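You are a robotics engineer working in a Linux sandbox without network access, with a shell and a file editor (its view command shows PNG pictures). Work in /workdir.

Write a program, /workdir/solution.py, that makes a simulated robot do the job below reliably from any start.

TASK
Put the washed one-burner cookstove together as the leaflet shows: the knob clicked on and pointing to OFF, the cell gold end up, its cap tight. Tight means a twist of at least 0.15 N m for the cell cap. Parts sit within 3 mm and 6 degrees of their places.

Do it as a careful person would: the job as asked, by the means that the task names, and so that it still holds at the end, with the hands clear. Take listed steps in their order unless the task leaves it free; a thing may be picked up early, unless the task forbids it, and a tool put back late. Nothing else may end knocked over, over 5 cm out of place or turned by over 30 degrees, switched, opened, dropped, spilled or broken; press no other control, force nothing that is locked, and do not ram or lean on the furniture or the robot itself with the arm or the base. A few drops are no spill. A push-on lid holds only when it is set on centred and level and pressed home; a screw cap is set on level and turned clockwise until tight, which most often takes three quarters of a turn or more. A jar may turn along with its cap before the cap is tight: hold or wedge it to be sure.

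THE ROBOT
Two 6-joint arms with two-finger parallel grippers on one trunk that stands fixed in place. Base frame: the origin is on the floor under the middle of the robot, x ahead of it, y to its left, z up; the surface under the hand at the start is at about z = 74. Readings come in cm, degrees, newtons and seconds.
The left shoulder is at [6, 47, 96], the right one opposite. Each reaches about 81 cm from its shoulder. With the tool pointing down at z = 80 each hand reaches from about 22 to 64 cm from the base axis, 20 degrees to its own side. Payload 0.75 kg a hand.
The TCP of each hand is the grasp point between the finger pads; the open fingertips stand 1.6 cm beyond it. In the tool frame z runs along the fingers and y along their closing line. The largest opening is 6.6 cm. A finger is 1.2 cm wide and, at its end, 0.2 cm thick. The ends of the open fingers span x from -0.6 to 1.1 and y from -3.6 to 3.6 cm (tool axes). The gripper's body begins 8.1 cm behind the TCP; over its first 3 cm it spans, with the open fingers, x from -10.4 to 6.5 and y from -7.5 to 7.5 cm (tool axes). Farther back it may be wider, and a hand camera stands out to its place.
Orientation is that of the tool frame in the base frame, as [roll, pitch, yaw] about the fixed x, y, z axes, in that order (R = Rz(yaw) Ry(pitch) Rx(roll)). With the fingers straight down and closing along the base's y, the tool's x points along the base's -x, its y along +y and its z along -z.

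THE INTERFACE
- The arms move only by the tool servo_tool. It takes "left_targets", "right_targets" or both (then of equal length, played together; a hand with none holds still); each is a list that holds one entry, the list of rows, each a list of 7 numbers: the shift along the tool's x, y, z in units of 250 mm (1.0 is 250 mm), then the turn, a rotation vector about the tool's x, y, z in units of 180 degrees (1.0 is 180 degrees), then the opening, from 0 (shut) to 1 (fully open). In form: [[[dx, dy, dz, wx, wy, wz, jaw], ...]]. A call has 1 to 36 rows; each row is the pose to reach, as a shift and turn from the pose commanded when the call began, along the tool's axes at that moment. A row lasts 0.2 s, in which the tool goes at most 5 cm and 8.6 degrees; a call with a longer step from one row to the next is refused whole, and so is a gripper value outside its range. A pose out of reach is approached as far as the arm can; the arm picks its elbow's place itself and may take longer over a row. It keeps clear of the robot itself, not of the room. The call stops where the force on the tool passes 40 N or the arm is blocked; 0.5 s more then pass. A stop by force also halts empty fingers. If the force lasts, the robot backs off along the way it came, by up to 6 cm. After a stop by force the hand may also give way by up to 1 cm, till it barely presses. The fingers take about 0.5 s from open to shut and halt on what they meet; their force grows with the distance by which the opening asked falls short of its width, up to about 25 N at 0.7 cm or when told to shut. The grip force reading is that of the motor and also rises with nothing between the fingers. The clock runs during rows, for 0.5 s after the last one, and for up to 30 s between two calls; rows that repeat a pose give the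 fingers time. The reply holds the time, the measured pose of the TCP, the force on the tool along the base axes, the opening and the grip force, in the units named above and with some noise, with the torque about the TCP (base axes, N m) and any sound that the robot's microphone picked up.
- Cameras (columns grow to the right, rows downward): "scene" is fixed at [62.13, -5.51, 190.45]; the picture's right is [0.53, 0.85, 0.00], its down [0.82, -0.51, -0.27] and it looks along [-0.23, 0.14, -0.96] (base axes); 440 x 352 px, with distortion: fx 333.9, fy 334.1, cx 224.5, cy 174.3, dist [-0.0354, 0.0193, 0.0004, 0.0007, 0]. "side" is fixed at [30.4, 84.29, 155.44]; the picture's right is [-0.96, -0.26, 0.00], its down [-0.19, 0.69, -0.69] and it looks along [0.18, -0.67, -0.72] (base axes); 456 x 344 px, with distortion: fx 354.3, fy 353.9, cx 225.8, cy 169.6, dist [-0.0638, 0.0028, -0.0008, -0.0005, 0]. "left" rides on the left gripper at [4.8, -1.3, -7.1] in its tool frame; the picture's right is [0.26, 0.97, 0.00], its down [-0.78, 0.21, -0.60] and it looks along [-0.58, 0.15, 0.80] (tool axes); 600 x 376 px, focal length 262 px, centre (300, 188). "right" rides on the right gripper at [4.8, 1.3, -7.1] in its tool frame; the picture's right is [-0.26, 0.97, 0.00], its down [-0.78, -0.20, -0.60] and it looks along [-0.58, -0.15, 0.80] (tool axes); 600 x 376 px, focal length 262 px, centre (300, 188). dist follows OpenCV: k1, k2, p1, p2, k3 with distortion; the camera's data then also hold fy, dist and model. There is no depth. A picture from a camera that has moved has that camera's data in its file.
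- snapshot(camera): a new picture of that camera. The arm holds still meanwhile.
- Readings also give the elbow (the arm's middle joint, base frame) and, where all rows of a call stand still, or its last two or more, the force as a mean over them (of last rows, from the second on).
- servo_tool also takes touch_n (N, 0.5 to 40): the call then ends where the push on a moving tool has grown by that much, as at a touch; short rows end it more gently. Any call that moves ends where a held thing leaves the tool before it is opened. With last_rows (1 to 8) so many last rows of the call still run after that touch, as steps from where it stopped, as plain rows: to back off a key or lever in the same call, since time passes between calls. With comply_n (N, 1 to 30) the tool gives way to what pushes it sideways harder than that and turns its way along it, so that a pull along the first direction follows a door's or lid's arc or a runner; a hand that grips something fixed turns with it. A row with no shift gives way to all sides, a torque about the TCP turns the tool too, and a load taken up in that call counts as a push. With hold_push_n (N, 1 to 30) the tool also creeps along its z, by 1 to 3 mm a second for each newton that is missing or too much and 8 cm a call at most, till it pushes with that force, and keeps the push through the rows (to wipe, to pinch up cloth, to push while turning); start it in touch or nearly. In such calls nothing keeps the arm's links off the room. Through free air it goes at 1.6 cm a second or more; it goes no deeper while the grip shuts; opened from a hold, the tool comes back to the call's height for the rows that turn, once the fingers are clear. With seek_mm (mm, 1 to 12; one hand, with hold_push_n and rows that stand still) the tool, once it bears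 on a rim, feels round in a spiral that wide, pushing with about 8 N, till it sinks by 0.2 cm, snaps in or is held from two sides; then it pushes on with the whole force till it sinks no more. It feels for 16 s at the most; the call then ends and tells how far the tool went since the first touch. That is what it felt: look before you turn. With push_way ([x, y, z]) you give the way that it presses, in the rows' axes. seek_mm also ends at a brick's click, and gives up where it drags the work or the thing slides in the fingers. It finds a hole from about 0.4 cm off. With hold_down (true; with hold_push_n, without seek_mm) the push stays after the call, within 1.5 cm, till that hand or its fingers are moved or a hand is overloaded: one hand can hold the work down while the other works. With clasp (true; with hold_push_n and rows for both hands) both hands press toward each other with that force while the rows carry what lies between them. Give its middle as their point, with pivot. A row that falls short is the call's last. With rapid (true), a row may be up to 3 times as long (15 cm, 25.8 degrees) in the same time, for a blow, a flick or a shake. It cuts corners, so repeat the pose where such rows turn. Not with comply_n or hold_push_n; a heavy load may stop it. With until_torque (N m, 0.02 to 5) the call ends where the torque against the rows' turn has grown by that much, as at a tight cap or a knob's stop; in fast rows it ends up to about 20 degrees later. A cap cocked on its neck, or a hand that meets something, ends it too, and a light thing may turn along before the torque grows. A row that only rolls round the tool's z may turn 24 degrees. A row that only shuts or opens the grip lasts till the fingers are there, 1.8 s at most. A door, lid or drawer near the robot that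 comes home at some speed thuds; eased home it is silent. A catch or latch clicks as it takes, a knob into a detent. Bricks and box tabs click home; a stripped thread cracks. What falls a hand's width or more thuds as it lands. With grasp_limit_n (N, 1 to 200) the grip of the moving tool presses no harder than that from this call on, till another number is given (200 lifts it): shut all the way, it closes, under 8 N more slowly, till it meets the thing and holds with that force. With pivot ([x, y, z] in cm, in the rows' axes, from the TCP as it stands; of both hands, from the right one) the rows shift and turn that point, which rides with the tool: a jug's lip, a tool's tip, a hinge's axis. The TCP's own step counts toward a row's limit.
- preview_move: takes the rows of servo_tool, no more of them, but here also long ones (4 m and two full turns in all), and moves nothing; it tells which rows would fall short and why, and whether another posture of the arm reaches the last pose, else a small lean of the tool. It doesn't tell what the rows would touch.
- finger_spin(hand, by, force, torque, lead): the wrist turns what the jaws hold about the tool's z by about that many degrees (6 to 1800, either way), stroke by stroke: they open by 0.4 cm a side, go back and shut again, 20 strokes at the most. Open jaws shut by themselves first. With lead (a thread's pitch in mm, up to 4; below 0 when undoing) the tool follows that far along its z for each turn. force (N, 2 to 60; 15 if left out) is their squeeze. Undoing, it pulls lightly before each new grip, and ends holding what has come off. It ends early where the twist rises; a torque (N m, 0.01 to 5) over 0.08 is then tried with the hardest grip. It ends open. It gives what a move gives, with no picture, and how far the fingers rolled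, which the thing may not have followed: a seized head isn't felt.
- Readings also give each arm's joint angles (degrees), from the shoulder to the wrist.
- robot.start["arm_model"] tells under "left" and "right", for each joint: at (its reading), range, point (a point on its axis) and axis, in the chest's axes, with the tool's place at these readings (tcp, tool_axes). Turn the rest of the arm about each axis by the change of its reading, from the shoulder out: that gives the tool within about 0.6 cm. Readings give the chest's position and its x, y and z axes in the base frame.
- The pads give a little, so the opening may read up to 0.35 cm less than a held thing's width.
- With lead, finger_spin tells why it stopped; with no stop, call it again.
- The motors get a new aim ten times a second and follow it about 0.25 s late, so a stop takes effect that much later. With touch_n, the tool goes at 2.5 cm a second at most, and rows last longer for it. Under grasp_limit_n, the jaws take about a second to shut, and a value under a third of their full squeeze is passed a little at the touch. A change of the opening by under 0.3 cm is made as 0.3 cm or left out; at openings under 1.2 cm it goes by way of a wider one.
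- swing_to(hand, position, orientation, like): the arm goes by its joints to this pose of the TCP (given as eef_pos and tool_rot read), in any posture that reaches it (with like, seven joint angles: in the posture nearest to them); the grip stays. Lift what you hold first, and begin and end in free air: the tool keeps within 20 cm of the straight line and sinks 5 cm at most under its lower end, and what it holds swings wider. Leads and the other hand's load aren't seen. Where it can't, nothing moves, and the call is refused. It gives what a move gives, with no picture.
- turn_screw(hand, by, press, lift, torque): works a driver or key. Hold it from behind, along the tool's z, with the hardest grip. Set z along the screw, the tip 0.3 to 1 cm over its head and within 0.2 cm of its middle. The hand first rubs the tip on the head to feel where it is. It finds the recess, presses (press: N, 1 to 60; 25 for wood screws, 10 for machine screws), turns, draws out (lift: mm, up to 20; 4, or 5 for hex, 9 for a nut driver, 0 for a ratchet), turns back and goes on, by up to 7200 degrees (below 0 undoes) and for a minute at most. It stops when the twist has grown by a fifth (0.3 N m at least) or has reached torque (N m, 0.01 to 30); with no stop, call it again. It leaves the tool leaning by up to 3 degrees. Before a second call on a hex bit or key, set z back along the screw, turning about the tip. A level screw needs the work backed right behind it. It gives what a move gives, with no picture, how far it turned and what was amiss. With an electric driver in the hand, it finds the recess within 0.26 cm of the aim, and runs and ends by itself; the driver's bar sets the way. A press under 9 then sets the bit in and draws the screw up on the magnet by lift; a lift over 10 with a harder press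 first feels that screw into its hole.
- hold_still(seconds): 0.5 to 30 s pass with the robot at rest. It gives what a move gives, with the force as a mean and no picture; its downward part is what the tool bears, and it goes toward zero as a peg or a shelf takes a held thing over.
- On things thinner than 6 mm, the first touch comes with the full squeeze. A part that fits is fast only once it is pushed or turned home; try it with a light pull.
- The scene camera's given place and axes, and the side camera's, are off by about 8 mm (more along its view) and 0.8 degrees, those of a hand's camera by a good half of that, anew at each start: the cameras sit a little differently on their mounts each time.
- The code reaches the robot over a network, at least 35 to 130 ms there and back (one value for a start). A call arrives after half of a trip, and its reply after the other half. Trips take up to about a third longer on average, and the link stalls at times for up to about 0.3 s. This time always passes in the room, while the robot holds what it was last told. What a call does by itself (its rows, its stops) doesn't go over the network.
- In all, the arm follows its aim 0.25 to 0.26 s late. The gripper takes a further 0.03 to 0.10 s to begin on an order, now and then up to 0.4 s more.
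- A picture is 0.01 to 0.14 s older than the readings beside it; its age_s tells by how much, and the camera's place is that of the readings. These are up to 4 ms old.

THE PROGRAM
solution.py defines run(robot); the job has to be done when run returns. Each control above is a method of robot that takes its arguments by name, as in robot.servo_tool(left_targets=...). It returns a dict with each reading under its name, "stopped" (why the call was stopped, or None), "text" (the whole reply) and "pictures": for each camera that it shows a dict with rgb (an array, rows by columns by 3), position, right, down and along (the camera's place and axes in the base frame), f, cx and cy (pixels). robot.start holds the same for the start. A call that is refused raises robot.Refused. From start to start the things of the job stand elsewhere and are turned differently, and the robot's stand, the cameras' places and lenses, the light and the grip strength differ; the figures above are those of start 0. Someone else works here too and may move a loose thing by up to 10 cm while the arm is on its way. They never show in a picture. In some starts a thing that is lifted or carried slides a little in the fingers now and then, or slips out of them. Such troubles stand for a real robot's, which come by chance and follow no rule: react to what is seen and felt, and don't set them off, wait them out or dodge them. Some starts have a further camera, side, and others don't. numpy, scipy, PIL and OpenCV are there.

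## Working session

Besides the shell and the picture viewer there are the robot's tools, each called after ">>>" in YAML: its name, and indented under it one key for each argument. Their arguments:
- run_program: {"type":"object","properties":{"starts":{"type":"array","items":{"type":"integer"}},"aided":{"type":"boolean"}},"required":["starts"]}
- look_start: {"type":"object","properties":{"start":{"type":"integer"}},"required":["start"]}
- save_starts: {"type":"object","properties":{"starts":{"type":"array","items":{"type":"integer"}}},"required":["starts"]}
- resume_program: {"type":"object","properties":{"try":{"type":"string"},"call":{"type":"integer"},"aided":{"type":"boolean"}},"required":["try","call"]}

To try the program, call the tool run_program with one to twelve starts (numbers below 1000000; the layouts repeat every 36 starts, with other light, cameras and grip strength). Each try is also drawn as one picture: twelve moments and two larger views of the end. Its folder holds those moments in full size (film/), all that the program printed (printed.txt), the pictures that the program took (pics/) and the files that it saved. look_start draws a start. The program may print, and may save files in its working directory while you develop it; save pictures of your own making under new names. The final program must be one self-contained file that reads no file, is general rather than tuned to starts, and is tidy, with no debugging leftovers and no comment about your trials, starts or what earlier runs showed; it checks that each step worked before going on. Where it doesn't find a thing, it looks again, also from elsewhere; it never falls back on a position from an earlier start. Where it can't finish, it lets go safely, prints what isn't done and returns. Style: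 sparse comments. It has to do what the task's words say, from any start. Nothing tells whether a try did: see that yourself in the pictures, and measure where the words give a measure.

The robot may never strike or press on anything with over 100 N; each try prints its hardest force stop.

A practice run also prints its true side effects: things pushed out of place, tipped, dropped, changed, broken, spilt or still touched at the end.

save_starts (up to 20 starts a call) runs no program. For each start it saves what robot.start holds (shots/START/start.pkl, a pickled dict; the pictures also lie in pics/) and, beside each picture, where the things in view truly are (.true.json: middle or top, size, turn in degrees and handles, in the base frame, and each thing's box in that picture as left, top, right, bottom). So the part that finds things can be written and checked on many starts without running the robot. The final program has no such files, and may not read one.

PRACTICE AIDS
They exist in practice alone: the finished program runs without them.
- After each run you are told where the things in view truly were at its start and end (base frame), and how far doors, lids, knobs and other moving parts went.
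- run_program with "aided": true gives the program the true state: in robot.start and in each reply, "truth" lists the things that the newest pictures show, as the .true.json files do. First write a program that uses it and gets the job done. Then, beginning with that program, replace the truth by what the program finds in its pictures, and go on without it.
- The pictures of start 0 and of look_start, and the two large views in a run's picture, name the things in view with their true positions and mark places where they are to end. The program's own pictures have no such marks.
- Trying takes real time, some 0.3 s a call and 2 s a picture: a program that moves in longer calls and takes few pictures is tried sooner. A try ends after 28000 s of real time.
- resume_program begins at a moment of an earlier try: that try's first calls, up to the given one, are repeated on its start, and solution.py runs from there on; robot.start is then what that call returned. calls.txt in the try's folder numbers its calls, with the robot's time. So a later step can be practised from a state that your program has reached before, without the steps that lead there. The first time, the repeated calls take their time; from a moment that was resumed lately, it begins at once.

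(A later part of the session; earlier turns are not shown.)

```bash
cd /workdir && ls && wc -l src/*.py && cat src/a_geometry.py src/b_models.py
```

```text
P.json
an1.py
ba.py
cov.py
dev0.py
dev_a.py
dev_b.py
dev_full.py
dev_log.py
dev_survey.py
dv.py
ed.py
fing.py
fr.py
geo.py
h1.py
h2.py
h3.py
h4.py
h5.py
h6.py
h7.py
h8.py
h9.py
kin.py
lib0.py
lk.py
lz.py
mk.py
mont.py
mounts.pkl
par.py
pics
runs
s1.py
s2.py
shots
solution.py
src
start0
sv.py
sv2.py
sv3.py
sv4.py
t1.py
t2.py
t3.py
tab.py
v
wba.pkl
wba.py
wba2.pkl
wba2.py
wba3.pkl
wba3.py
  210 src/a_geometry.py
  100 src/b_models.py
  177 src/c_vision.py
  226 src/d_arm.py
  253 src/e_scene.py
  196 src/f_plan.py
  237 src/g_job.py
 1399 total
"""Puts the one-burner cookstove together. Lengths are in cm, angles in degrees unless a name says otherwise."""
import itertools

import cv2
import numpy as np
from scipy.spatial import ConvexHull
from scipy.spatial.transform import Rotation

# ---------------------------------------------------------------- poses

X, Y, Z = np.eye(3)


def unit(v):
    return v / (np.linalg.norm(v, axis=-1, keepdims=True) + 1e-12)


def turn(axis, degrees):
    return cv2.Rodrigues(np.radians(degrees) * np.asarray(axis, float))[0]


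def turn_vector(R):
    return Rotation.from_matrix(R).as_rotvec(degrees=True)


def angle(a, b):
    return np.degrees(np.arctan2(np.linalg.norm(np.cross(a, b)), np.dot(a, b)))


def turn_onto(a, b):
    axis = np.cross(a, b)
    return turn(unit(axis) if np.linalg.norm(axis) > 1e-9 else X, angle(a, b))


def heading(v):
    return np.degrees(np.arctan2(v[1], v[0]))


def wrap(degrees, period=360):
    return (degrees + period / 2) % period - period / 2


def pose(p=(0, 0, 0), R=np.eye(3)):
    T = np.eye(4)
    T[:3, :3], T[:3, 3] = R, p
    return T


def inv(T):
    return np.linalg.inv(T)


def carry(T, points):
    return np.asarray(points, float) @ T[:3, :3].T + T[:3, 3]


def nudged(T, step):
    """T shifted by step[:3] and turned about its own origin by step[3:], both in the outer axes."""
    return pose(T[:3, 3] + step[:3], turn(step[3:], 1) @ T[:3, :3])


def offset(T, base):
    return np.r_[T[:3, 3] - base[:3, 3], turn_vector(T[:3, :3] @ base[:3, :3].T)]


def turned_about(T, point, R):
    return pose(point - R @ point, R) @ T


def raised(T, height):
    return pose(height * Z) @ T


# ---------------------------------------------------------------- solids

class Lathe:
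    """A solid of revolution about a vertical axis; the profile is a closed polygon of (radius, height)."""

    def __init__(self, material, profile, at=(0, 0), marked=True):
        self.material, self.marked = material, marked
        self.at = np.array([*at, 0.])
        self.a = np.array(profile, float)
        self.d = np.roll(self.a, -1, 0) - self.a
        low, high = self.a[:, 1].min(), self.a[:, 1].max()
        self.middle = self.at + Z * (low + high) / 2
        self.bound = np.hypot(self.a[:, 0].max(), (high - low) / 2)
        self.corners = np.vstack([self.circle(r, z, 24)[0] for r, z in self.a])

    def circle(self, r, z, count):
        t = (np.arange(count) + .5) * 2 * np.pi / count
        out = np.c_[np.cos(t), np.sin(t), 0 * t]
        return self.at + r * out + z * Z, np.cross(Z, out)

    def distance(self, points):
        p = points - self.at
        r, z = np.hypot(p[:, :1], p[:, 1:2]) - self.a[:, 0], p[:, 2:] - self.a[:, 1]
        dr, dz = self.d.T
        t = np.clip((r * dr + z * dz) / (dr * dr + dz * dz), 0, 1)
        gap = np.hypot(r - t * dr, z - t * dz)[:, 2 * self.a[:, 0] + dr > 0].min(1)
        crossings = ((z < 0) != (z < dz)) & ((r * dz < z * dr) == (dz > 0))
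        return np.where(crossings.sum(1) % 2, -gap, gap)

    def hit(self, eye, rays):
        o = eye - self.at
        A, B, C = (rays[:, :2] ** 2).sum(1)[:, None], (rays[:, :2] @ o[:2])[:, None], o[:2] @ o[:2]
        (r0, z0), (dr, dz), rise = self.a.T, self.d.T, rays[:, 2:]
        flat = np.abs(dz) < 1e-6
        with np.errstate(all='ignore'):
            slope = dr / np.where(flat, 1, dz)
            r, g = r0 + slope * (o[2] - z0), slope * rise
            a, b = A - g * g, B - r * g
            root = np.sqrt(b * b - a * (C - r * r))
            best = np.full(len(rays), np.inf)
            for t in ((-b - root) / a, (-b + root) / a):
                t = np.where(flat, (z0 - o[2]) / rise, t)
                along = np.where(flat, (np.sqrt(A * t * t + 2 * B * t + C) - r0) / dr, (o[2] + t * rise - z0) / dz)
                best = np.minimum(best, np.where((along >= 0) & (along <= 1) & (t > 0), t, np.inf).min(1))
        return best

    def edges(self, eye, pitch):
        spacing = pitch * np.linalg.norm(eye - self.middle)
        found = [self.circle(r, z, int(np.clip(6.3 * r / spacing, 10, 140))) for r, z in self.a if r > 0]
        o = eye - self.at
        for (r, z), (dr, dz) in zip(self.a, self.d):
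            if abs(dz) < 1e-6 or r + dr / 2 <= 0:
                continue
            cosine = (r + dr / dz * (o[2] - z)) / (np.hypot(o[0], o[1]) + 1e-9)
            if abs(cosine) < 1:
                for t in np.arctan2(o[1], o[0]) + np.arccos(cosine) * np.array([-1, 1]):
                    out = np.array([np.cos(t), np.sin(t), 0])
                    found.append(dotted(self.at + r * out + z * Z, dr * out + dz * Z, eye, pitch))
        return found


class Hull:
    """A convex solid given by its corners."""

    def __init__(self, material, corners, marked=True):
        self.material, self.marked = material, marked
        self.corners = np.array(corners, float)
        self.middle = self.corners.mean(0)
        self.bound = np.linalg.norm(self.corners - self.middle, axis=1).max()
        hull = ConvexHull(self.corners)
        self.planes = np.unique(hull.equations.round(7), axis=0)
        self.lines = [self.corners[np.delete(hull.simplices[i], k)]
                      for i, beside in enumerate(hull.neighbors) for k, j in enumerate(beside)
                      if i < j and hull.equations[i, :3] @ hull.equations[j, :3] < .97]

    def distance(self, points):
        return (points @ self.planes[:, :3].T + self.planes[:, 3]).max(1)

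    def hit(self, eye, rays):
        closing = rays @ self.planes[:, :3].T + 1e-12
        t = -(self.planes[:, :3] @ eye + self.planes[:, 3]) / closing
        enter, leave = np.where(closing < 0, t, 0).max(1), np.where(closing > 0, t, np.inf).min(1)
        return np.where((enter < leave) & (enter > 0), enter, np.inf)

    def edges(self, eye, pitch):
        return [dotted(a, b - a, eye, pitch) for a, b in self.lines]


def dotted(start, span, eye, pitch):
    """Points and tangents along a line, about pitch radians apart as seen from the eye."""
    way = unit(span)
    foot = start + way * ((eye - start) @ way)
    away = np.linalg.norm(eye - foot)
    first, last = (np.arctan2((p - foot) @ way, away) for p in (start, start + span))
    count = int(np.clip(round((last - first) / pitch), 1, 110))
    t = first + (np.arange(count)[:, None] + .5) / count * (last - first)
    return foot + away * np.tan(t) * way, np.tile(way, (count, 1))


def block(material, xs, ys, zs, yaw=0, marked=True):
    return Hull(material, np.array(list(itertools.product(xs, ys, zs))) @ turn(Z, yaw).T, marked)


def tube(material, inner, outer, low, high, **more):
    return Lathe(material, [(inner, low), (outer, low), (outer, high), (inner, high)], **more)


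class Body:
    """A rigid thing: its solids and its pose."""

    def __init__(self, name, solids, T=None):
        self.name, self.solids, self.T = name, solids, T
        self.corners = np.vstack([s.corners for s in solids])

    def distance(self, points, within=3.):
        local, gap = carry(inv(self.T), points), np.full(len(points), within)
        for solid in self.solids:
            near = np.linalg.norm(local - solid.middle, axis=1) < solid.bound + within
            if near.any():
                gap[near] = np.minimum(gap[near], solid.distance(local[near]))
        return gap


def cast(bodies, eye, rays):
    """For each ray: the distance to, the material of and the number of the first body that it meets."""
    depth, material, owner = np.full(len(rays), np.inf), np.zeros(len(rays), int), np.full(len(rays), -1)
    for k, body in enumerate(bodies):
        o, d = carry(inv(body.T), eye), rays @ body.T[:3, :3]
        for solid in body.solids:
            to = solid.middle - o
            near = np.flatnonzero(to @ to - np.maximum(d @ to, 0) ** 2 < solid.bound ** 2)
            if len(near):
                t = solid.hit(o, d[near])
                first = t < depth[near]
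                near = near[first]
                depth[near], material[near], owner[near] = t[first], solid.material, k
    return depth, material, owner


# ---------------------------------------------------------------- what things look like

OTHER, DARK, STEEL, MIRROR, WOOD, STAIN, BENCH, BRASS, RED, BLUE, WHITE = range(11)
TONE, SPREAD = np.hsplit(np.array([
    (4.85, .02, .06, .55, .060, .080),
    (4.1, .02, .037, .42, .018, .024),
    (5.0, .025, .055, .25, .015, .022),
    (4.7, .08, .13, .35, .040, .050),
    (4.9, .09, .145, .25, .020, .025),
    (4.45, .135, .185, .35, .025, .030),
    (4.75, -.015, .055, .28, .012, .018),
    (4.7, .11, .29, .35, .035, .055),
    (4.6, .40, .23, .30, .080, .050),
    (4.4, -.06, -.20, .40, .050, .090),
    (5.45, .01, .03, .15, .015, .025)]), 2)

BENCH_Z, BOARD_THICKNESS, STOVE_HEIGHT = 74., 1.2, 7.
WELL, SPINDLE = (-14, -7.5), (-14, 6.5)
OFF = -90
SNAP_DEPTH, THREAD_PITCH = .2, .3

# The stove's origin is on its top under the burner, the board's in the middle of its top, a part's under its middle.
STOVE = [
    block(STEEL, (-18, 10), (-12.5, 12.5), (-.02, 0)),
    block(MIRROR, (-18, 10), (-12.5, 12.5), (-6, -.02), marked=False),
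    block(BRASS, (5.5, 7.5), (-15, -12.5), (-4, -2.5), marked=False),
    Lathe(DARK, [(0, 0), (1.68, 0), (1.68, 1.07), (1.555, 1.37), (1.34, 1.37), (1.2, .01), (0, .01)]),
    Lathe(DARK, [(0, 0), (1.64, 0), (1.64, .97), (1.58, 1.17), (1.35, .97), (1.35, .01), (0, .01)], WELL),
    Lathe(BRASS, [(0, 0), (.94, 0), (.94, .34), (.79, .79), (.29, .79), (.29, 2.15), (.22, 2.35), (0, 2.35)], SPINDLE),
    Hull(RED, [(SPINDLE[0] + x, SPINDLE[1] - y, z) for x, y in ((0, 2.79), (.85, 3.7), (-.85, 3.7)) for z in (0, .02)]),
    *(block(STEEL, (7.5, 8), (-.4, .4), (0, .9), yaw, marked=False) for yaw in range(45, 360, 90))]
STOVE_ON_BOARD = pose((5.15, 0, STOVE_HEIGHT))
BOARD = [
    block(WOOD, (-16.5, 16.5), (-41, 41), (-BOARD_THICKNESS, 0)),
    tube(STAIN, 1.37, 2.2, 0, 2.2, at=(-11, 19.5)),
    tube(STAIN, 1.2, 2., 0, .6, at=(-11, 36.5)),
    tube(WOOD, 0, 1.5, 0, .65, at=(-6.5, -20), marked=False)]
WORKBENCH = [block(BENCH, (-20.5, 55), (-53, 100), (-1.3, -BOARD_THICKNESS), marked=False),
             block(OTHER, (-22, 55), (-130, 100), (-6, -1.3), marked=False),
             block(OTHER, (-14, 55), (-130, -70), (-BOARD_THICKNESS, 8), marked=False)]
LEAFLET = [Hull(OTHER, [(x, y, z) for x, z in ((21, -1.2), (30, 27), (46, -1.2)) for y in (-24, 24)], marked=False)]
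ROBOT_STAND = [block(OTHER, (-20, 18), (-62, 62), (76, 85), marked=False)]


class Part(Body):
    """A loose part, with its seat on the stove, how deep it goes into that, and where the fingers take it."""

    def __init__(self, name, solids, patch, seat, depth, width, tips, period=0, yaw=0):
        super().__init__(name, solids)
        self.seat, self.depth, self.lift = pose(seat, turn(Z, yaw)), depth, min(depth, 2.2) + 1
        self.width, self.tips, self.period = width, tips, period
        self.materials, self.patch = {solid.material for solid in solids[:2]}, patch
        self.radius, self.height = np.hypot(*self.corners[:, :2].T).max(), self.corners[:, 2].max()
        self.fitted = False

    def middle(self):
        return carry(self.T, Z * self.height / 2)


def parts_in_order():
    prongs = [block(DARK, radii, (-.27, .27), heights, yaw) for yaw in range(0, 360, 90)
              for radii, heights in (((8.32, 8.86), (.63, 5.32)), ((3.66, 8.86), (5.32, 6.95)))]
    return [
        Part('drip dish', [Lathe(STEEL, [(1.82, 0), (6.2, 0), (7.28, 1.72), (6.97, 1.72), (6.05, .15), (1.82, .15)])],
             patch=(2.2, 6.5, .8), seat=(0, 0, 0), depth=1.4, width=.25, tips=.7),
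        Part('mixing tube', [Lathe(DARK, [(.8, 0), (1.2, 0), (1.2, 3.35), (2.9, 4.6), (2.9, 5.8), (2.46, 5.8),
                                          (2.46, 5.04), (.8, 4.35)])],
             patch=(0, 2.4, 4.6), seat=(0, 0, -2.2), depth=3.55, width=5.8, tips=4.5),
        Part('brass ring', [Lathe(BRASS, [(1.1, 0), (2.2, 0), (2.2, .6), (2.89, .6), (2.9, 1.56), (2.6, 1.95),
                                          (1.2, 1.95)])],
             patch=(1.2, 2.6, 1.3), seat=(0, 0, 2.98), depth=.6, width=5.8, tips=.75),
        Part('burner top', [Lathe(DARK, [(0, 0), (.95, 0), (.95, .77), (2, .77), (2, 1.67), (0, 1.9)])],
             patch=(0, 1.7, 1.2), seat=(0, 0, 4.13), depth=.75, width=4., tips=.85),
        Part('pan support', [tube(DARK, 8.22, 8.78, 0, .63), *prongs],
             patch=(8.25, 8.75, .4), seat=(0, 0, 0), depth=.9, width=.54, tips=5.2, period=90),
        Part('collar', [tube(RED, 1.02, 2.39, 0, .92)],
             patch=(1.1, 2.2, 1), seat=(*SPINDLE, 0), depth=.8, width=4.8, tips=.2),
        Part('knob', [tube(DARK, 0, 1.9, 0, 1), block(DARK, (-1.86, 1.86), (-.57, .57), (1, 2.82)),
                      block(WHITE, (.09, 1.73), (-.22, .22), (2.82, 2.84))],
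             patch=(0, 1.6, 1.2), seat=(*SPINDLE, 1.1), depth=1.25, width=1.25, tips=1.15, period=360, yaw=OFF),
        Part('cell', [tube(BLUE, 0, 1.29, 0, 3.67), tube(BRASS, 0, 1.29, 3.67, 4.78), tube(MIRROR, 0, .4, 4.78, 5)],
             patch=(0, 1.2, 1.6), seat=(*WELL, -2.8), depth=4, width=2.6, tips=3.75),
        Part('cap', [Lathe(DARK, [(0, 0), (2.01, 0), (2.01, 1.9), (1.8, 2.36), (0, 2.36)])],
             patch=(0, 1.7, 1.3), seat=(*WELL, .8), depth=1.4, width=4., tips=.6)]


def finger(side):
    """One finger, with its pad at the origin."""
    def hull(sections, **more):
        return Hull(DARK, [(x, side * y, z) for z, xs, ys in sections for x in xs for y in ys], **more)
    return [hull([(1.585, (-.176, .818), (.004, .171)), (-4.5, (-2.342, 2.037), (.595, 2.844))]),
            hull([(-3.4, (-1.9, 1.85), (.5, 2.3)), (-5, (-2.6, 3.3), (.6, 3)), (-6.5, (-2.6, 3.3), (.6, 3))],
                 marked=False)]


FINGERS = {side: finger(side) for side in (1, -1)}
TIP = np.array([.32, 0, 1.585])
OPENING = 6.6
```

```bash
cd /workdir && cat src/c_vision.py src/d_arm.py
```

```text
# ---------------------------------------------------------------- fitting outlines to pictures

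def tones(rgb):
    """Log brightness, redness and yellowness."""
    r, g, b = np.moveaxis(rgb, -1, 0)
    total = r + g + b + 30
    return np.stack([np.log(total / 3), (r - g) / total, ((r + g) / 2 - b) / total], -1)


def camera_pose(picture):
    u, _, vt = np.linalg.svd(np.stack([picture[k] for k in ('right', 'down', 'along')], 1))
    return pose(picture['position'], u @ vt)


class View:
    """A picture without distortion, with its camera's pose and the fingers that ride with that camera."""

    def __init__(self, picture):
        rgb = np.ascontiguousarray(picture['rgb'], np.uint8)
        self.f, self.centre = picture['f'], np.array([picture['cx'], picture['cy']]) - .5
        if picture.get('dist') is not None:
            lens, plain = (np.array([[self.f, 0, self.centre[0]], [0, fy, self.centre[1]], [0, 0, 1]])
                           for fy in (picture['fy'], self.f))
            rgb = cv2.undistort(rgb, lens, np.array(picture['dist'], float), None, plain)
        self.rgb = cv2.GaussianBlur(rgb.astype(np.float32), (0, 0), .6)
        self.size = np.array(rgb.shape[1::-1])
        self.T = camera_pose(picture)
        self.riders = []

    def project(self, points):
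        p = carry(inv(self.T), points)
        return self.centre + self.f * p[..., :2] / np.maximum(p[..., 2:], 1e-3)

    def rays(self, pixels):
        return unit(np.c_[(pixels - self.centre) / self.f, np.ones(len(pixels))]) @ self.T[:3, :3].T

    def shows(self, pixels, margin=3):
        return ((pixels > margin) & (pixels < self.size - 1 - margin)).all(-1)

    def colours(self, pixels):
        grid = np.clip(pixels, -9, 9999).astype(np.float32)
        return cv2.remap(self.rgb, grid[..., 0], grid[..., 1], cv2.INTER_CUBIC, borderMode=cv2.BORDER_REPLICATE).clip(0)

    def fingers(self):
        return [Body(b.name, b.solids, self.T @ b.T) for b in self.riders]


class Outline:
    """The edges of a body that a view should show, as points with the materials on either side."""

    def __init__(self, view, body, scene, creases=False):
        self.view, self.body = view, body
        eye = view.T[:3, 3]
        local_eye = carry(inv(body.T), eye)
        found = [e for s in body.solids if s.marked for e in s.edges(local_eye, 2.5 / view.f)]
        self.points, self.tangents = (np.vstack(column) for column in zip(*found))
        self.keep(view.shows(self.pixels()[0]))
        pixels, normals = self.pixels()
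        bodies = [body] + [b for b in scene if b is not body] + view.fingers()
        depth, material, owner = (a.reshape(4, -1) for a in cast(
            bodies, eye, view.rays(np.vstack([pixels + s * normals for s in (-.15, .15, -1.8, 1.8)]))))
        behind = depth[:2] - np.linalg.norm(carry(body.T, self.points) - eye, axis=1)
        slack = .1 + depth[:2].min(0) / view.f * 2
        seen = (behind > -slack).all(0) & ((behind < 3 * slack) & (owner[:2] == 0)).any(0)
        seen &= (material[:2] == material[2:]).all(0)
        contrast = TONE[material[1]] - TONE[material[0]]
        direction = contrast / (SPREAD[material[0]] ** 2 + SPREAD[material[1]] ** 2)
        clarity = (direction * contrast).sum(1)
        self.crease = (material[0] == material[1]) & creases & (owner < len(bodies) - len(view.riders)).all(0)
        self.direction = direction / (clarity[:, None] + 1e-9)
        self.keep(seen & ((clarity > 1.2) | self.crease), 'direction', 'crease')
        self.normals, self.least = self.pixels()[1], .5 * creases

    def keep(self, chosen, *more):
        for name in ('points', 'tangents', *more):
            setattr(self, name, getattr(self, name)[chosen])

    def pixels(self):
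        a, b = (self.view.project(carry(self.body.T, self.points + s * self.tangents)) for s in (0, .01))
        return a, unit(b - a)[:, ::-1] * (1, -1)

    def search(self, reach):
        """Notes the likeliest few edges of the picture across each point."""
        pixels, self.normals = self.pixels()
        if not len(pixels):
            self.found = self.strength = np.zeros((0, 3))
            return
        steps = np.arange(-np.ceil(reach) - 2, np.ceil(reach) + 2.1, .5)
        rgb = self.view.colours(pixels[:, None] + steps[:, None] * self.normals[:, None])
        slope = np.linalg.norm(rgb[:, 2:] - rgb[:, :-2], axis=2)
        before, here, after = slope[:, 2:-4], slope[:, 3:-3], slope[:, 4:-2]
        tone = (tones(rgb) * self.direction[:, None]).sum(2)
        likeness = np.where(self.crease[:, None], .5, np.clip(1.8 * (tone[:, 8:] - tone[:, :-8]) - .2, self.least, 1))
        strength = likeness * here ** 2 / (here ** 2 + 40) * ((here >= before) & (here > after))
        where = steps[4:-4] + .25 * np.clip((after - before) / (2 * here - before - after + 1e-6), -1, 1)
        best = np.argsort(-strength * (1 + here / 200), axis=1)[:, :3]
        self.strength = np.take_along_axis(strength, best, 1)
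        self.found = np.take_along_axis(where, best, 1) + (pixels * self.normals).sum(1)[:, None]

    def misses(self, scale):
        """How far each point lies from its edge (pixels), and how much that edge is trusted."""
        miss = self.found - (self.view.project(carry(self.body.T, self.points)) * self.normals).sum(1)[:, None]
        trust = self.strength / (1 + (miss / scale) ** 2) ** 2
        rows, best = np.arange(len(miss)), trust.argmax(1)
        return miss[rows, best], trust[rows, best]

    def slopes(self, about):
        """How the points' pixels move across their edges as the body shifts, and turns about a point."""
        world = carry(self.body.T, self.points)
        p = carry(inv(self.view.T), world)
        g = np.c_[self.normals, -(self.normals * p[:, :2]).sum(1) / p[:, 2]] * self.view.f / p[:, 2:]
        g = g @ self.view.T[:3, :3].T
        return np.c_[g, np.radians(np.cross(world - about, g))]

    def agreement(self):
        """The marks that the points earn for lying on edges of the right kind, and the most they could."""
        self.search(2)
        weight = np.where(self.crease, .6, 1)
        return self.misses(2.)[1] @ weight, np.where(self.crease, .4, 1) @ weight


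class Free:
    """A view's or body's pose that a fit may change, with what is known of it beforehand."""

    def __init__(self, thing, doubt):
        self.thing, self.prior, self.doubt, self.knowledge = thing, thing.T, doubt, np.linalg.inv(doubt)


def give(shift, twist, axes=np.eye(3), lever=np.zeros(3)):
    """The covariance of a pose that may be off by so much along and about axes that lie a lever's length away."""
    spread = np.block([[axes, np.radians(np.cross(axes.T, lever)).T], [np.zeros((3, 3)), axes]])
    return spread @ np.diag(np.r_[np.ones(3) * shift, np.ones(3) * twist] ** 2) @ spread.T


def fit(pairs, frees, scene, reaches):
    """Moves the free poses till the outlines of the (view, body) pairs lie on the pictures' edges."""
    for reach in reaches:
        outlines = [Outline(v, b, scene, reach <= 3 and isinstance(b, Part)) for v, b in pairs]
        for outline in outlines:
            outline.search(reach)
        for scale in np.geomspace(reach, max(reach / 3, .9), 5):
            H, pull = np.zeros((6 * len(frees),) * 2), np.zeros(6 * len(frees))
            for k, free in enumerate(frees):
                part = slice(6 * k, 6 * k + 6)
                H[part, part], pull[part] = free.knowledge, -free.knowledge @ offset(free.thing.T, free.prior)
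            for outline in outlines:
                if len(outline.points):
                    miss, trust = outline.misses(scale)
                    signs = [(f.thing is outline.body) - (f.thing is outline.view) for f in frees]
                    J = np.hstack([s * outline.slopes(f.thing.T[:3, 3]) if s else np.zeros((len(miss), 6))
                                   for s, f in zip(signs, frees)])
                    weighted = J.T * trust / scale ** 2
                    H, pull = H + weighted @ J, pull + weighted @ miss
            spread = np.linalg.inv(H)
            for k, (free, step) in enumerate(zip(frees, (spread @ pull).reshape(-1, 6))):
                free.thing.T = nudged(free.thing.T, step)
                free.doubt = spread[6 * k:6 * k + 6, 6 * k:6 * k + 6]
    return outlines


def agreement(outlines):
    earned, most = np.sum([outline.agreement() for outline in outlines], axis=0)
    return earned / (most + 5)


def best_fit(starts, doubt, thing, pairs, scene, reaches):
    """Fits one pose from several starts and keeps the best; gives its agreement and what the fit knows of it."""
    trials, prior = [], thing.T
    for start in starts:
        thing.T = prior
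        free = Free(thing, doubt)
        thing.T = start
        trials.append((agreement(fit(pairs, [free], scene, reaches)), thing.T, free))
    quality, thing.T, free = max(trials, key=lambda trial: trial[0])
    return quality, free


# ---------------------------------------------------------------- the arms

UPPER_ARM, ELBOW_SET, FOREARM, HAND = 30.585, 11.225, 30., 19.97
LOWEST = np.array([-120, -95, 24, -130, 13, -168])
HIGHEST = np.array([120, 67, 168, 130, 121, 168])
WANDER = np.array([.15, .2, .25, .35, .35, .4])
DOWN = np.diag([-1., 1, -1])


class Setback(Exception):
    """A step went wrong in a way that a fresh look and another try may mend."""


class Arm:
    """One arm. A posture is its six joint angles as read; a pose is that of the TCP where it truly is."""

    def __init__(self, robot, name):
        self.robot, self.name = robot, name
        self.side = 1 if name == 'left' else -1
        self.shoulder = np.add(robot.start['chest position'], robot.start['arm_model'][name]['point'][1]).round(1)
        # What the readings are off by: a shift, a turn of the tool, lasting joint offsets and passing ones.
        self.error = np.zeros(18)
        self.doubt = np.diag(np.r_[1.5, 1.5, .6, 2.5, 2.5, 2.5, 1, 1, 1.5, 2, 2, 2, WANDER] ** 2)
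        self.friction = np.array([[-.15, -.3, -.2, -.15, -.3, -.25], [.15, .5, .35, .2, .25, .2]])
        self.jaw, self.load, self.grip, self.q, self.other = OPENING, None, None, None, None
        self.out_of_step, self.heard_snap = True, False
        self.note(robot.start)
        self.ordered, self.mount = self.read, self.find_mount()

    def note(self, reply):
        self.reply = reply
        self.read = pose(self.reading('eef_pos'), Rotation.from_euler('xyz', self.reading('tool_rot'), True).as_matrix())
        self.width = self.reading('gripper_width')
        self.heard_snap |= any(sound in str(reply.get('heard')) for sound in ('snap', 'click'))
        before, self.q = self.q, self.joints(self.read)
        if before is not None:
            kept = np.exp(-.1 - np.abs(self.q - before).max() / 40)
            fade = np.r_[np.ones(12), np.full(6, kept)]
            self.error *= fade
            self.doubt = self.doubt * np.outer(fade, fade) + np.diag(np.r_[np.zeros(12), WANDER ** 2 * (1 - kept ** 2)])
        self.carry_load()

    def carry_load(self):
        if self.load:
            self.load.T = self.pose() @ self.grip

    def reading(self, what):
        return np.array(self.reply[f'{self.name}_{what}'], float)

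    def forward(self, q):
        base = turn(Z, q[0])
        forearm = base @ turn(Y, q[1] + q[2])
        R = forearm @ turn(Z, q[3]) @ turn(Y, q[4]) @ turn(Z, q[5])
        upper = base @ turn(Y, q[1] + ELBOW_SET)
        return pose(self.shoulder + UPPER_ARM * upper[:, 2] + FOREARM * forearm[:, 2] + HAND * R[:, 2], R)

    def joints(self, T):
        wrist = T[:3, 3] - HAND * T[:3, 2] - self.shoulder
        span, slope, waist = np.linalg.norm(wrist), heading((wrist[2], np.hypot(*wrist[:2]))), heading(wrist)
        up, down = (np.degrees(np.arccos(np.clip((a * a + span * span - b * b) / (2 * a * span), -1, 1)))
                    for a, b in ((UPPER_ARM, FOREARM), (FOREARM, UPPER_ARM)))
        W = (turn(Z, waist) @ turn(Y, slope + down)).T @ T[:3, :3]
        return np.array([waist, slope - up - ELBOW_SET, up + down + ELBOW_SET, heading(W[:, 2]),
                         heading((W[2, 2], np.hypot(*W[:2, 2]))), heading((-W[2, 0], W[2, 1]))])

    def pose(self, q=None, error=None):
        q, error = self.q if q is None else q, self.error if error is None else error
        return pose(error[:3]) @ self.forward(q + error[6:12] + error[12:]) @ pose(R=turn(error[3:6], 1))

    def posture(self, T):
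        error = self.error
        return self.joints(pose(-error[:3]) @ T @ pose(R=turn(error[3:6], -1))) - error[6:12] - error[12:]

    def camera_slopes(self):
        here = self.pose() @ self.mount
        return np.stack([offset(self.pose(error=self.error + .01 * e) @ self.mount, here) / .01 for e in np.eye(18)], 1)

    def camera_doubt(self):
        J = self.camera_slopes()
        return J @ self.doubt @ J.T + give(.02, .06)

    def learn(self, camera):
        """Takes in where a fit has found this arm's camera to be."""
        gain = self.doubt @ self.camera_slopes().T @ camera.knowledge
        self.doubt = self.doubt - gain @ (self.camera_doubt() - camera.doubt) @ gain.T
        for _ in range(2):
            self.error = self.error + gain @ offset(camera.thing.T, self.pose() @ self.mount)
        self.carry_load()

    def fingers(self, T):
        return [Body('finger', FINGERS[side], T @ pose(Y * side * self.width / 2)) for side in FINGERS]

    def find_mount(self):
        """How the camera sits on the hand, from where it sees the fingers."""
        view, fingers = View(self.robot.start['pictures'][self.name]), self.fingers(pose())
        view.T = pose((4.8, -1.27 * self.side, -7.1), (inv(self.read) @ view.T)[:3, :3])
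        best_fit([pose(shift) @ view.T for shift in (0 * Z, .8 * Z, -.8 * Z, .5 * X, -.5 * X)], give((.35, .3, .5), .3),
                 view, [(view, f) for f in fingers], fingers, (28, 20, 12, 6, 3, 2, 2))
        return view.T

    def view(self, picture=None):
        view = View(picture or self.robot.snapshot(camera=self.name)['pictures'][self.name])
        view.T, view.riders = self.pose() @ self.mount, self.fingers(inv(self.mount))
        return view

    def reaches(self, T, spare=0):
        q = self.posture(T)
        return (q > LOWEST + spare).all() and (q < HIGHEST - spare).all()

    def holds(self, part):
        return self.jaw == 0 and max(part.width - .5, .08) < self.width < part.width + .35

    def send(self, orders, **options):
        for first in range(0, len(orders), 36):
            steps = [inv(self.ordered) @ T for T in orders[first:first + 36]]
            rows = [[*(T[:3, 3] / 25).tolist(), *(turn_vector(T[:3, :3]) / 180).tolist(), float(self.jaw / OPENING)]
                    for T in steps]
            self.note(self.robot.servo_tool(**{f'{self.name}_targets': [rows]}, **options))
            self.ordered = orders[first + len(rows) - 1]
            if self.reply['stopped']:
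                self.other.note(self.reply)
                for arm in (self, self.other):
                    arm.ordered, arm.out_of_step = arm.read, True
                raise Setback(self.reply['stopped'])

    def drag(self, q, rising):
        """How far each joint's order has to run ahead of it, against its friction and the arm's weight."""
        upper, forearm = np.sin(np.radians([q[1] + ELBOW_SET, q[1] + q[2]]))
        weight = np.array([0, upper + .45 * forearm, .36 * forearm, 0, 0, 0])
        return np.where(rising, self.friction[1] - .65 * weight, self.friction[0] - 1.95 * weight)

    def follow(self, postures, **options):
        lead, last, orders = self.joints(self.ordered) - self.q, self.q, []
        for q in postures:
            moving = np.abs(q - last) > .03
            wanted = np.where(moving, self.drag(q, q > last), lead)
            lead = lead + np.clip(wanted - lead, -1.2, 1.2)
            last = np.where(moving, q, last)
            orders.append(self.forward(q + lead))
        self.send(orders, **options)

    def sweep(self, *postures, pace=1.):
        """Goes by the joints through these postures, easing in and out."""
        knots = np.array([self.q, *postures])
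        fine = np.vstack([np.linspace(a, b, 8, endpoint=False) for a, b in zip(knots, knots[1:])] + [knots[-1]])
        poses = [self.forward(q) for q in fine]
        steps = np.array([offset(b, a) for a, b in zip(poses, poses[1:])])
        rows = np.r_[0, np.cumsum(np.max([np.linalg.norm(steps[:, :3], axis=1) / 3.6, np.linalg.norm(steps[:, 3:], axis=1) / 6.5,
                                          np.abs(np.diff(fine, axis=0)).max(1) / 10], axis=0))] / pace
        speed = np.convolve(np.ones(int(rows[-1]) + 1), np.ones(3))
        at = np.cumsum(speed) / speed.sum() * rows[-1]
        self.follow(np.stack([np.interp(at, rows, column) for column in fine.T], 1))

    def glide(self, T, step=.5):
        """Goes straight, at about step cm a row, and ends slowly."""
        start, first = self.pose(), self.q
        way = offset(T, start)
        rows = int(max(np.linalg.norm(way[:3]), np.linalg.norm(way[3:]) / 4) / step) + 1
        speed = np.convolve(np.ones(rows), (2, 2, 1))
        self.follow([self.posture(nudged(start, way * s)) for s in np.cumsum(speed) / speed.sum()])
        rising = self.q > first
        surprise = self.joints(self.ordered) - self.q - self.drag(self.q, rising)
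        self.friction[rising.astype(int), range(6)] += np.clip(surprise, -.6, .6) * .4 * (abs(self.q - first) > .3)

    def trim(self, point, goal, within):
        """Brings a point that rides with the tool to its goal; the last bit is left to the wrist, which sticks least."""
        for _ in range(6):
            here = carry(self.pose(), point)
            miss = goal - here
            if abs(miss[2]) > .2 or np.hypot(*miss[:2]) > .35:
                self.glide(pose(miss) @ self.pose())
            elif np.hypot(*miss[:2]) > within:
                wrist = np.eye(6)[3:5]
                slopes = np.stack([carry(self.pose(self.q + w), point) - here for w in wrist], 1)[:2]
                change = np.linalg.solve(slopes.T @ slopes + .005 * np.eye(2), slopes.T @ miss[:2]) @ wrist
                order = self.joints(self.ordered)
                slack = self.q + self.drag(self.q, change > 0) - order
                change += slack * (slack * change > 0) * (abs(change) > .1)
                self.send([self.forward(order + s * change) for s in (.4, .7, .9)])
            else:
                return

    def lower(self, goal):
        """Lowers the load toward a pose till it bears on something; gives how high over that pose it stays."""
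        height, stalls = self.load.T[2, 3] - goal[2, 3], 0
        while stalls < (2 if height > .3 else 1) and height > -.6:
            step = np.clip(height + .3, .5, .7) + .2 * stalls
            self.glide(raised(goal, height - step) @ inv(self.grip), step=.25)
            before, height = height, self.load.T[2, 3] - goal[2, 3]
            stalls = stalls + 1 if before - height < step - .35 else 0
        self.relax()
        return height

    def press(self, depth):
        """Lowers the ordered pose, whether or not the hand can follow: about 10 N for each cm."""
        self.send([raised(self.ordered, -depth * s) for s in (1 / 3, 2 / 3, 1)])

    def relax(self):
        """Orders the pose in which the hand stays where it is and pushes nothing."""
        order, rest = self.joints(self.ordered), self.q + (self.drag(self.q, True) + self.drag(self.q, False)) / 2
        self.send([self.forward(q) for q in np.linspace(order, rest, 4)[1:]])

    def twist(self, centre, degrees):
        """Turns clockwise about a vertical axis, bearing down lightly; gives the torque that is left then (N m)."""
        start = self.pose()
        self.follow([self.posture(raised(turned_about(start, centre, turn(Z, -degrees * s)), -.2 * s))
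                     for s in np.linspace(0, 1, int(abs(degrees) / 7) + 2)[1:]])
        return -self.reading('moment') @ self.read[:3, 2]

    def set_jaw(self, width, **options):
        self.jaw = min(width, OPENING)
        self.send([self.ordered] * 3, **options)

    def fall_in_step(self):
        """After a stop the ordered pose is only roughly known; a swing on the spot sets it anew."""
        if self.out_of_step:
            try:
                T = self.read
                self.note(self.robot.swing_to(hand=self.name, position=self.reading('eef_pos').tolist(),
                                              orientation=self.reading('tool_rot').tolist(),
                                              like=self.reading('joint angles').tolist()))
                self.ordered, self.out_of_step = T, bool(self.reply['stopped'])
            except self.robot.Refused:
                pass
```

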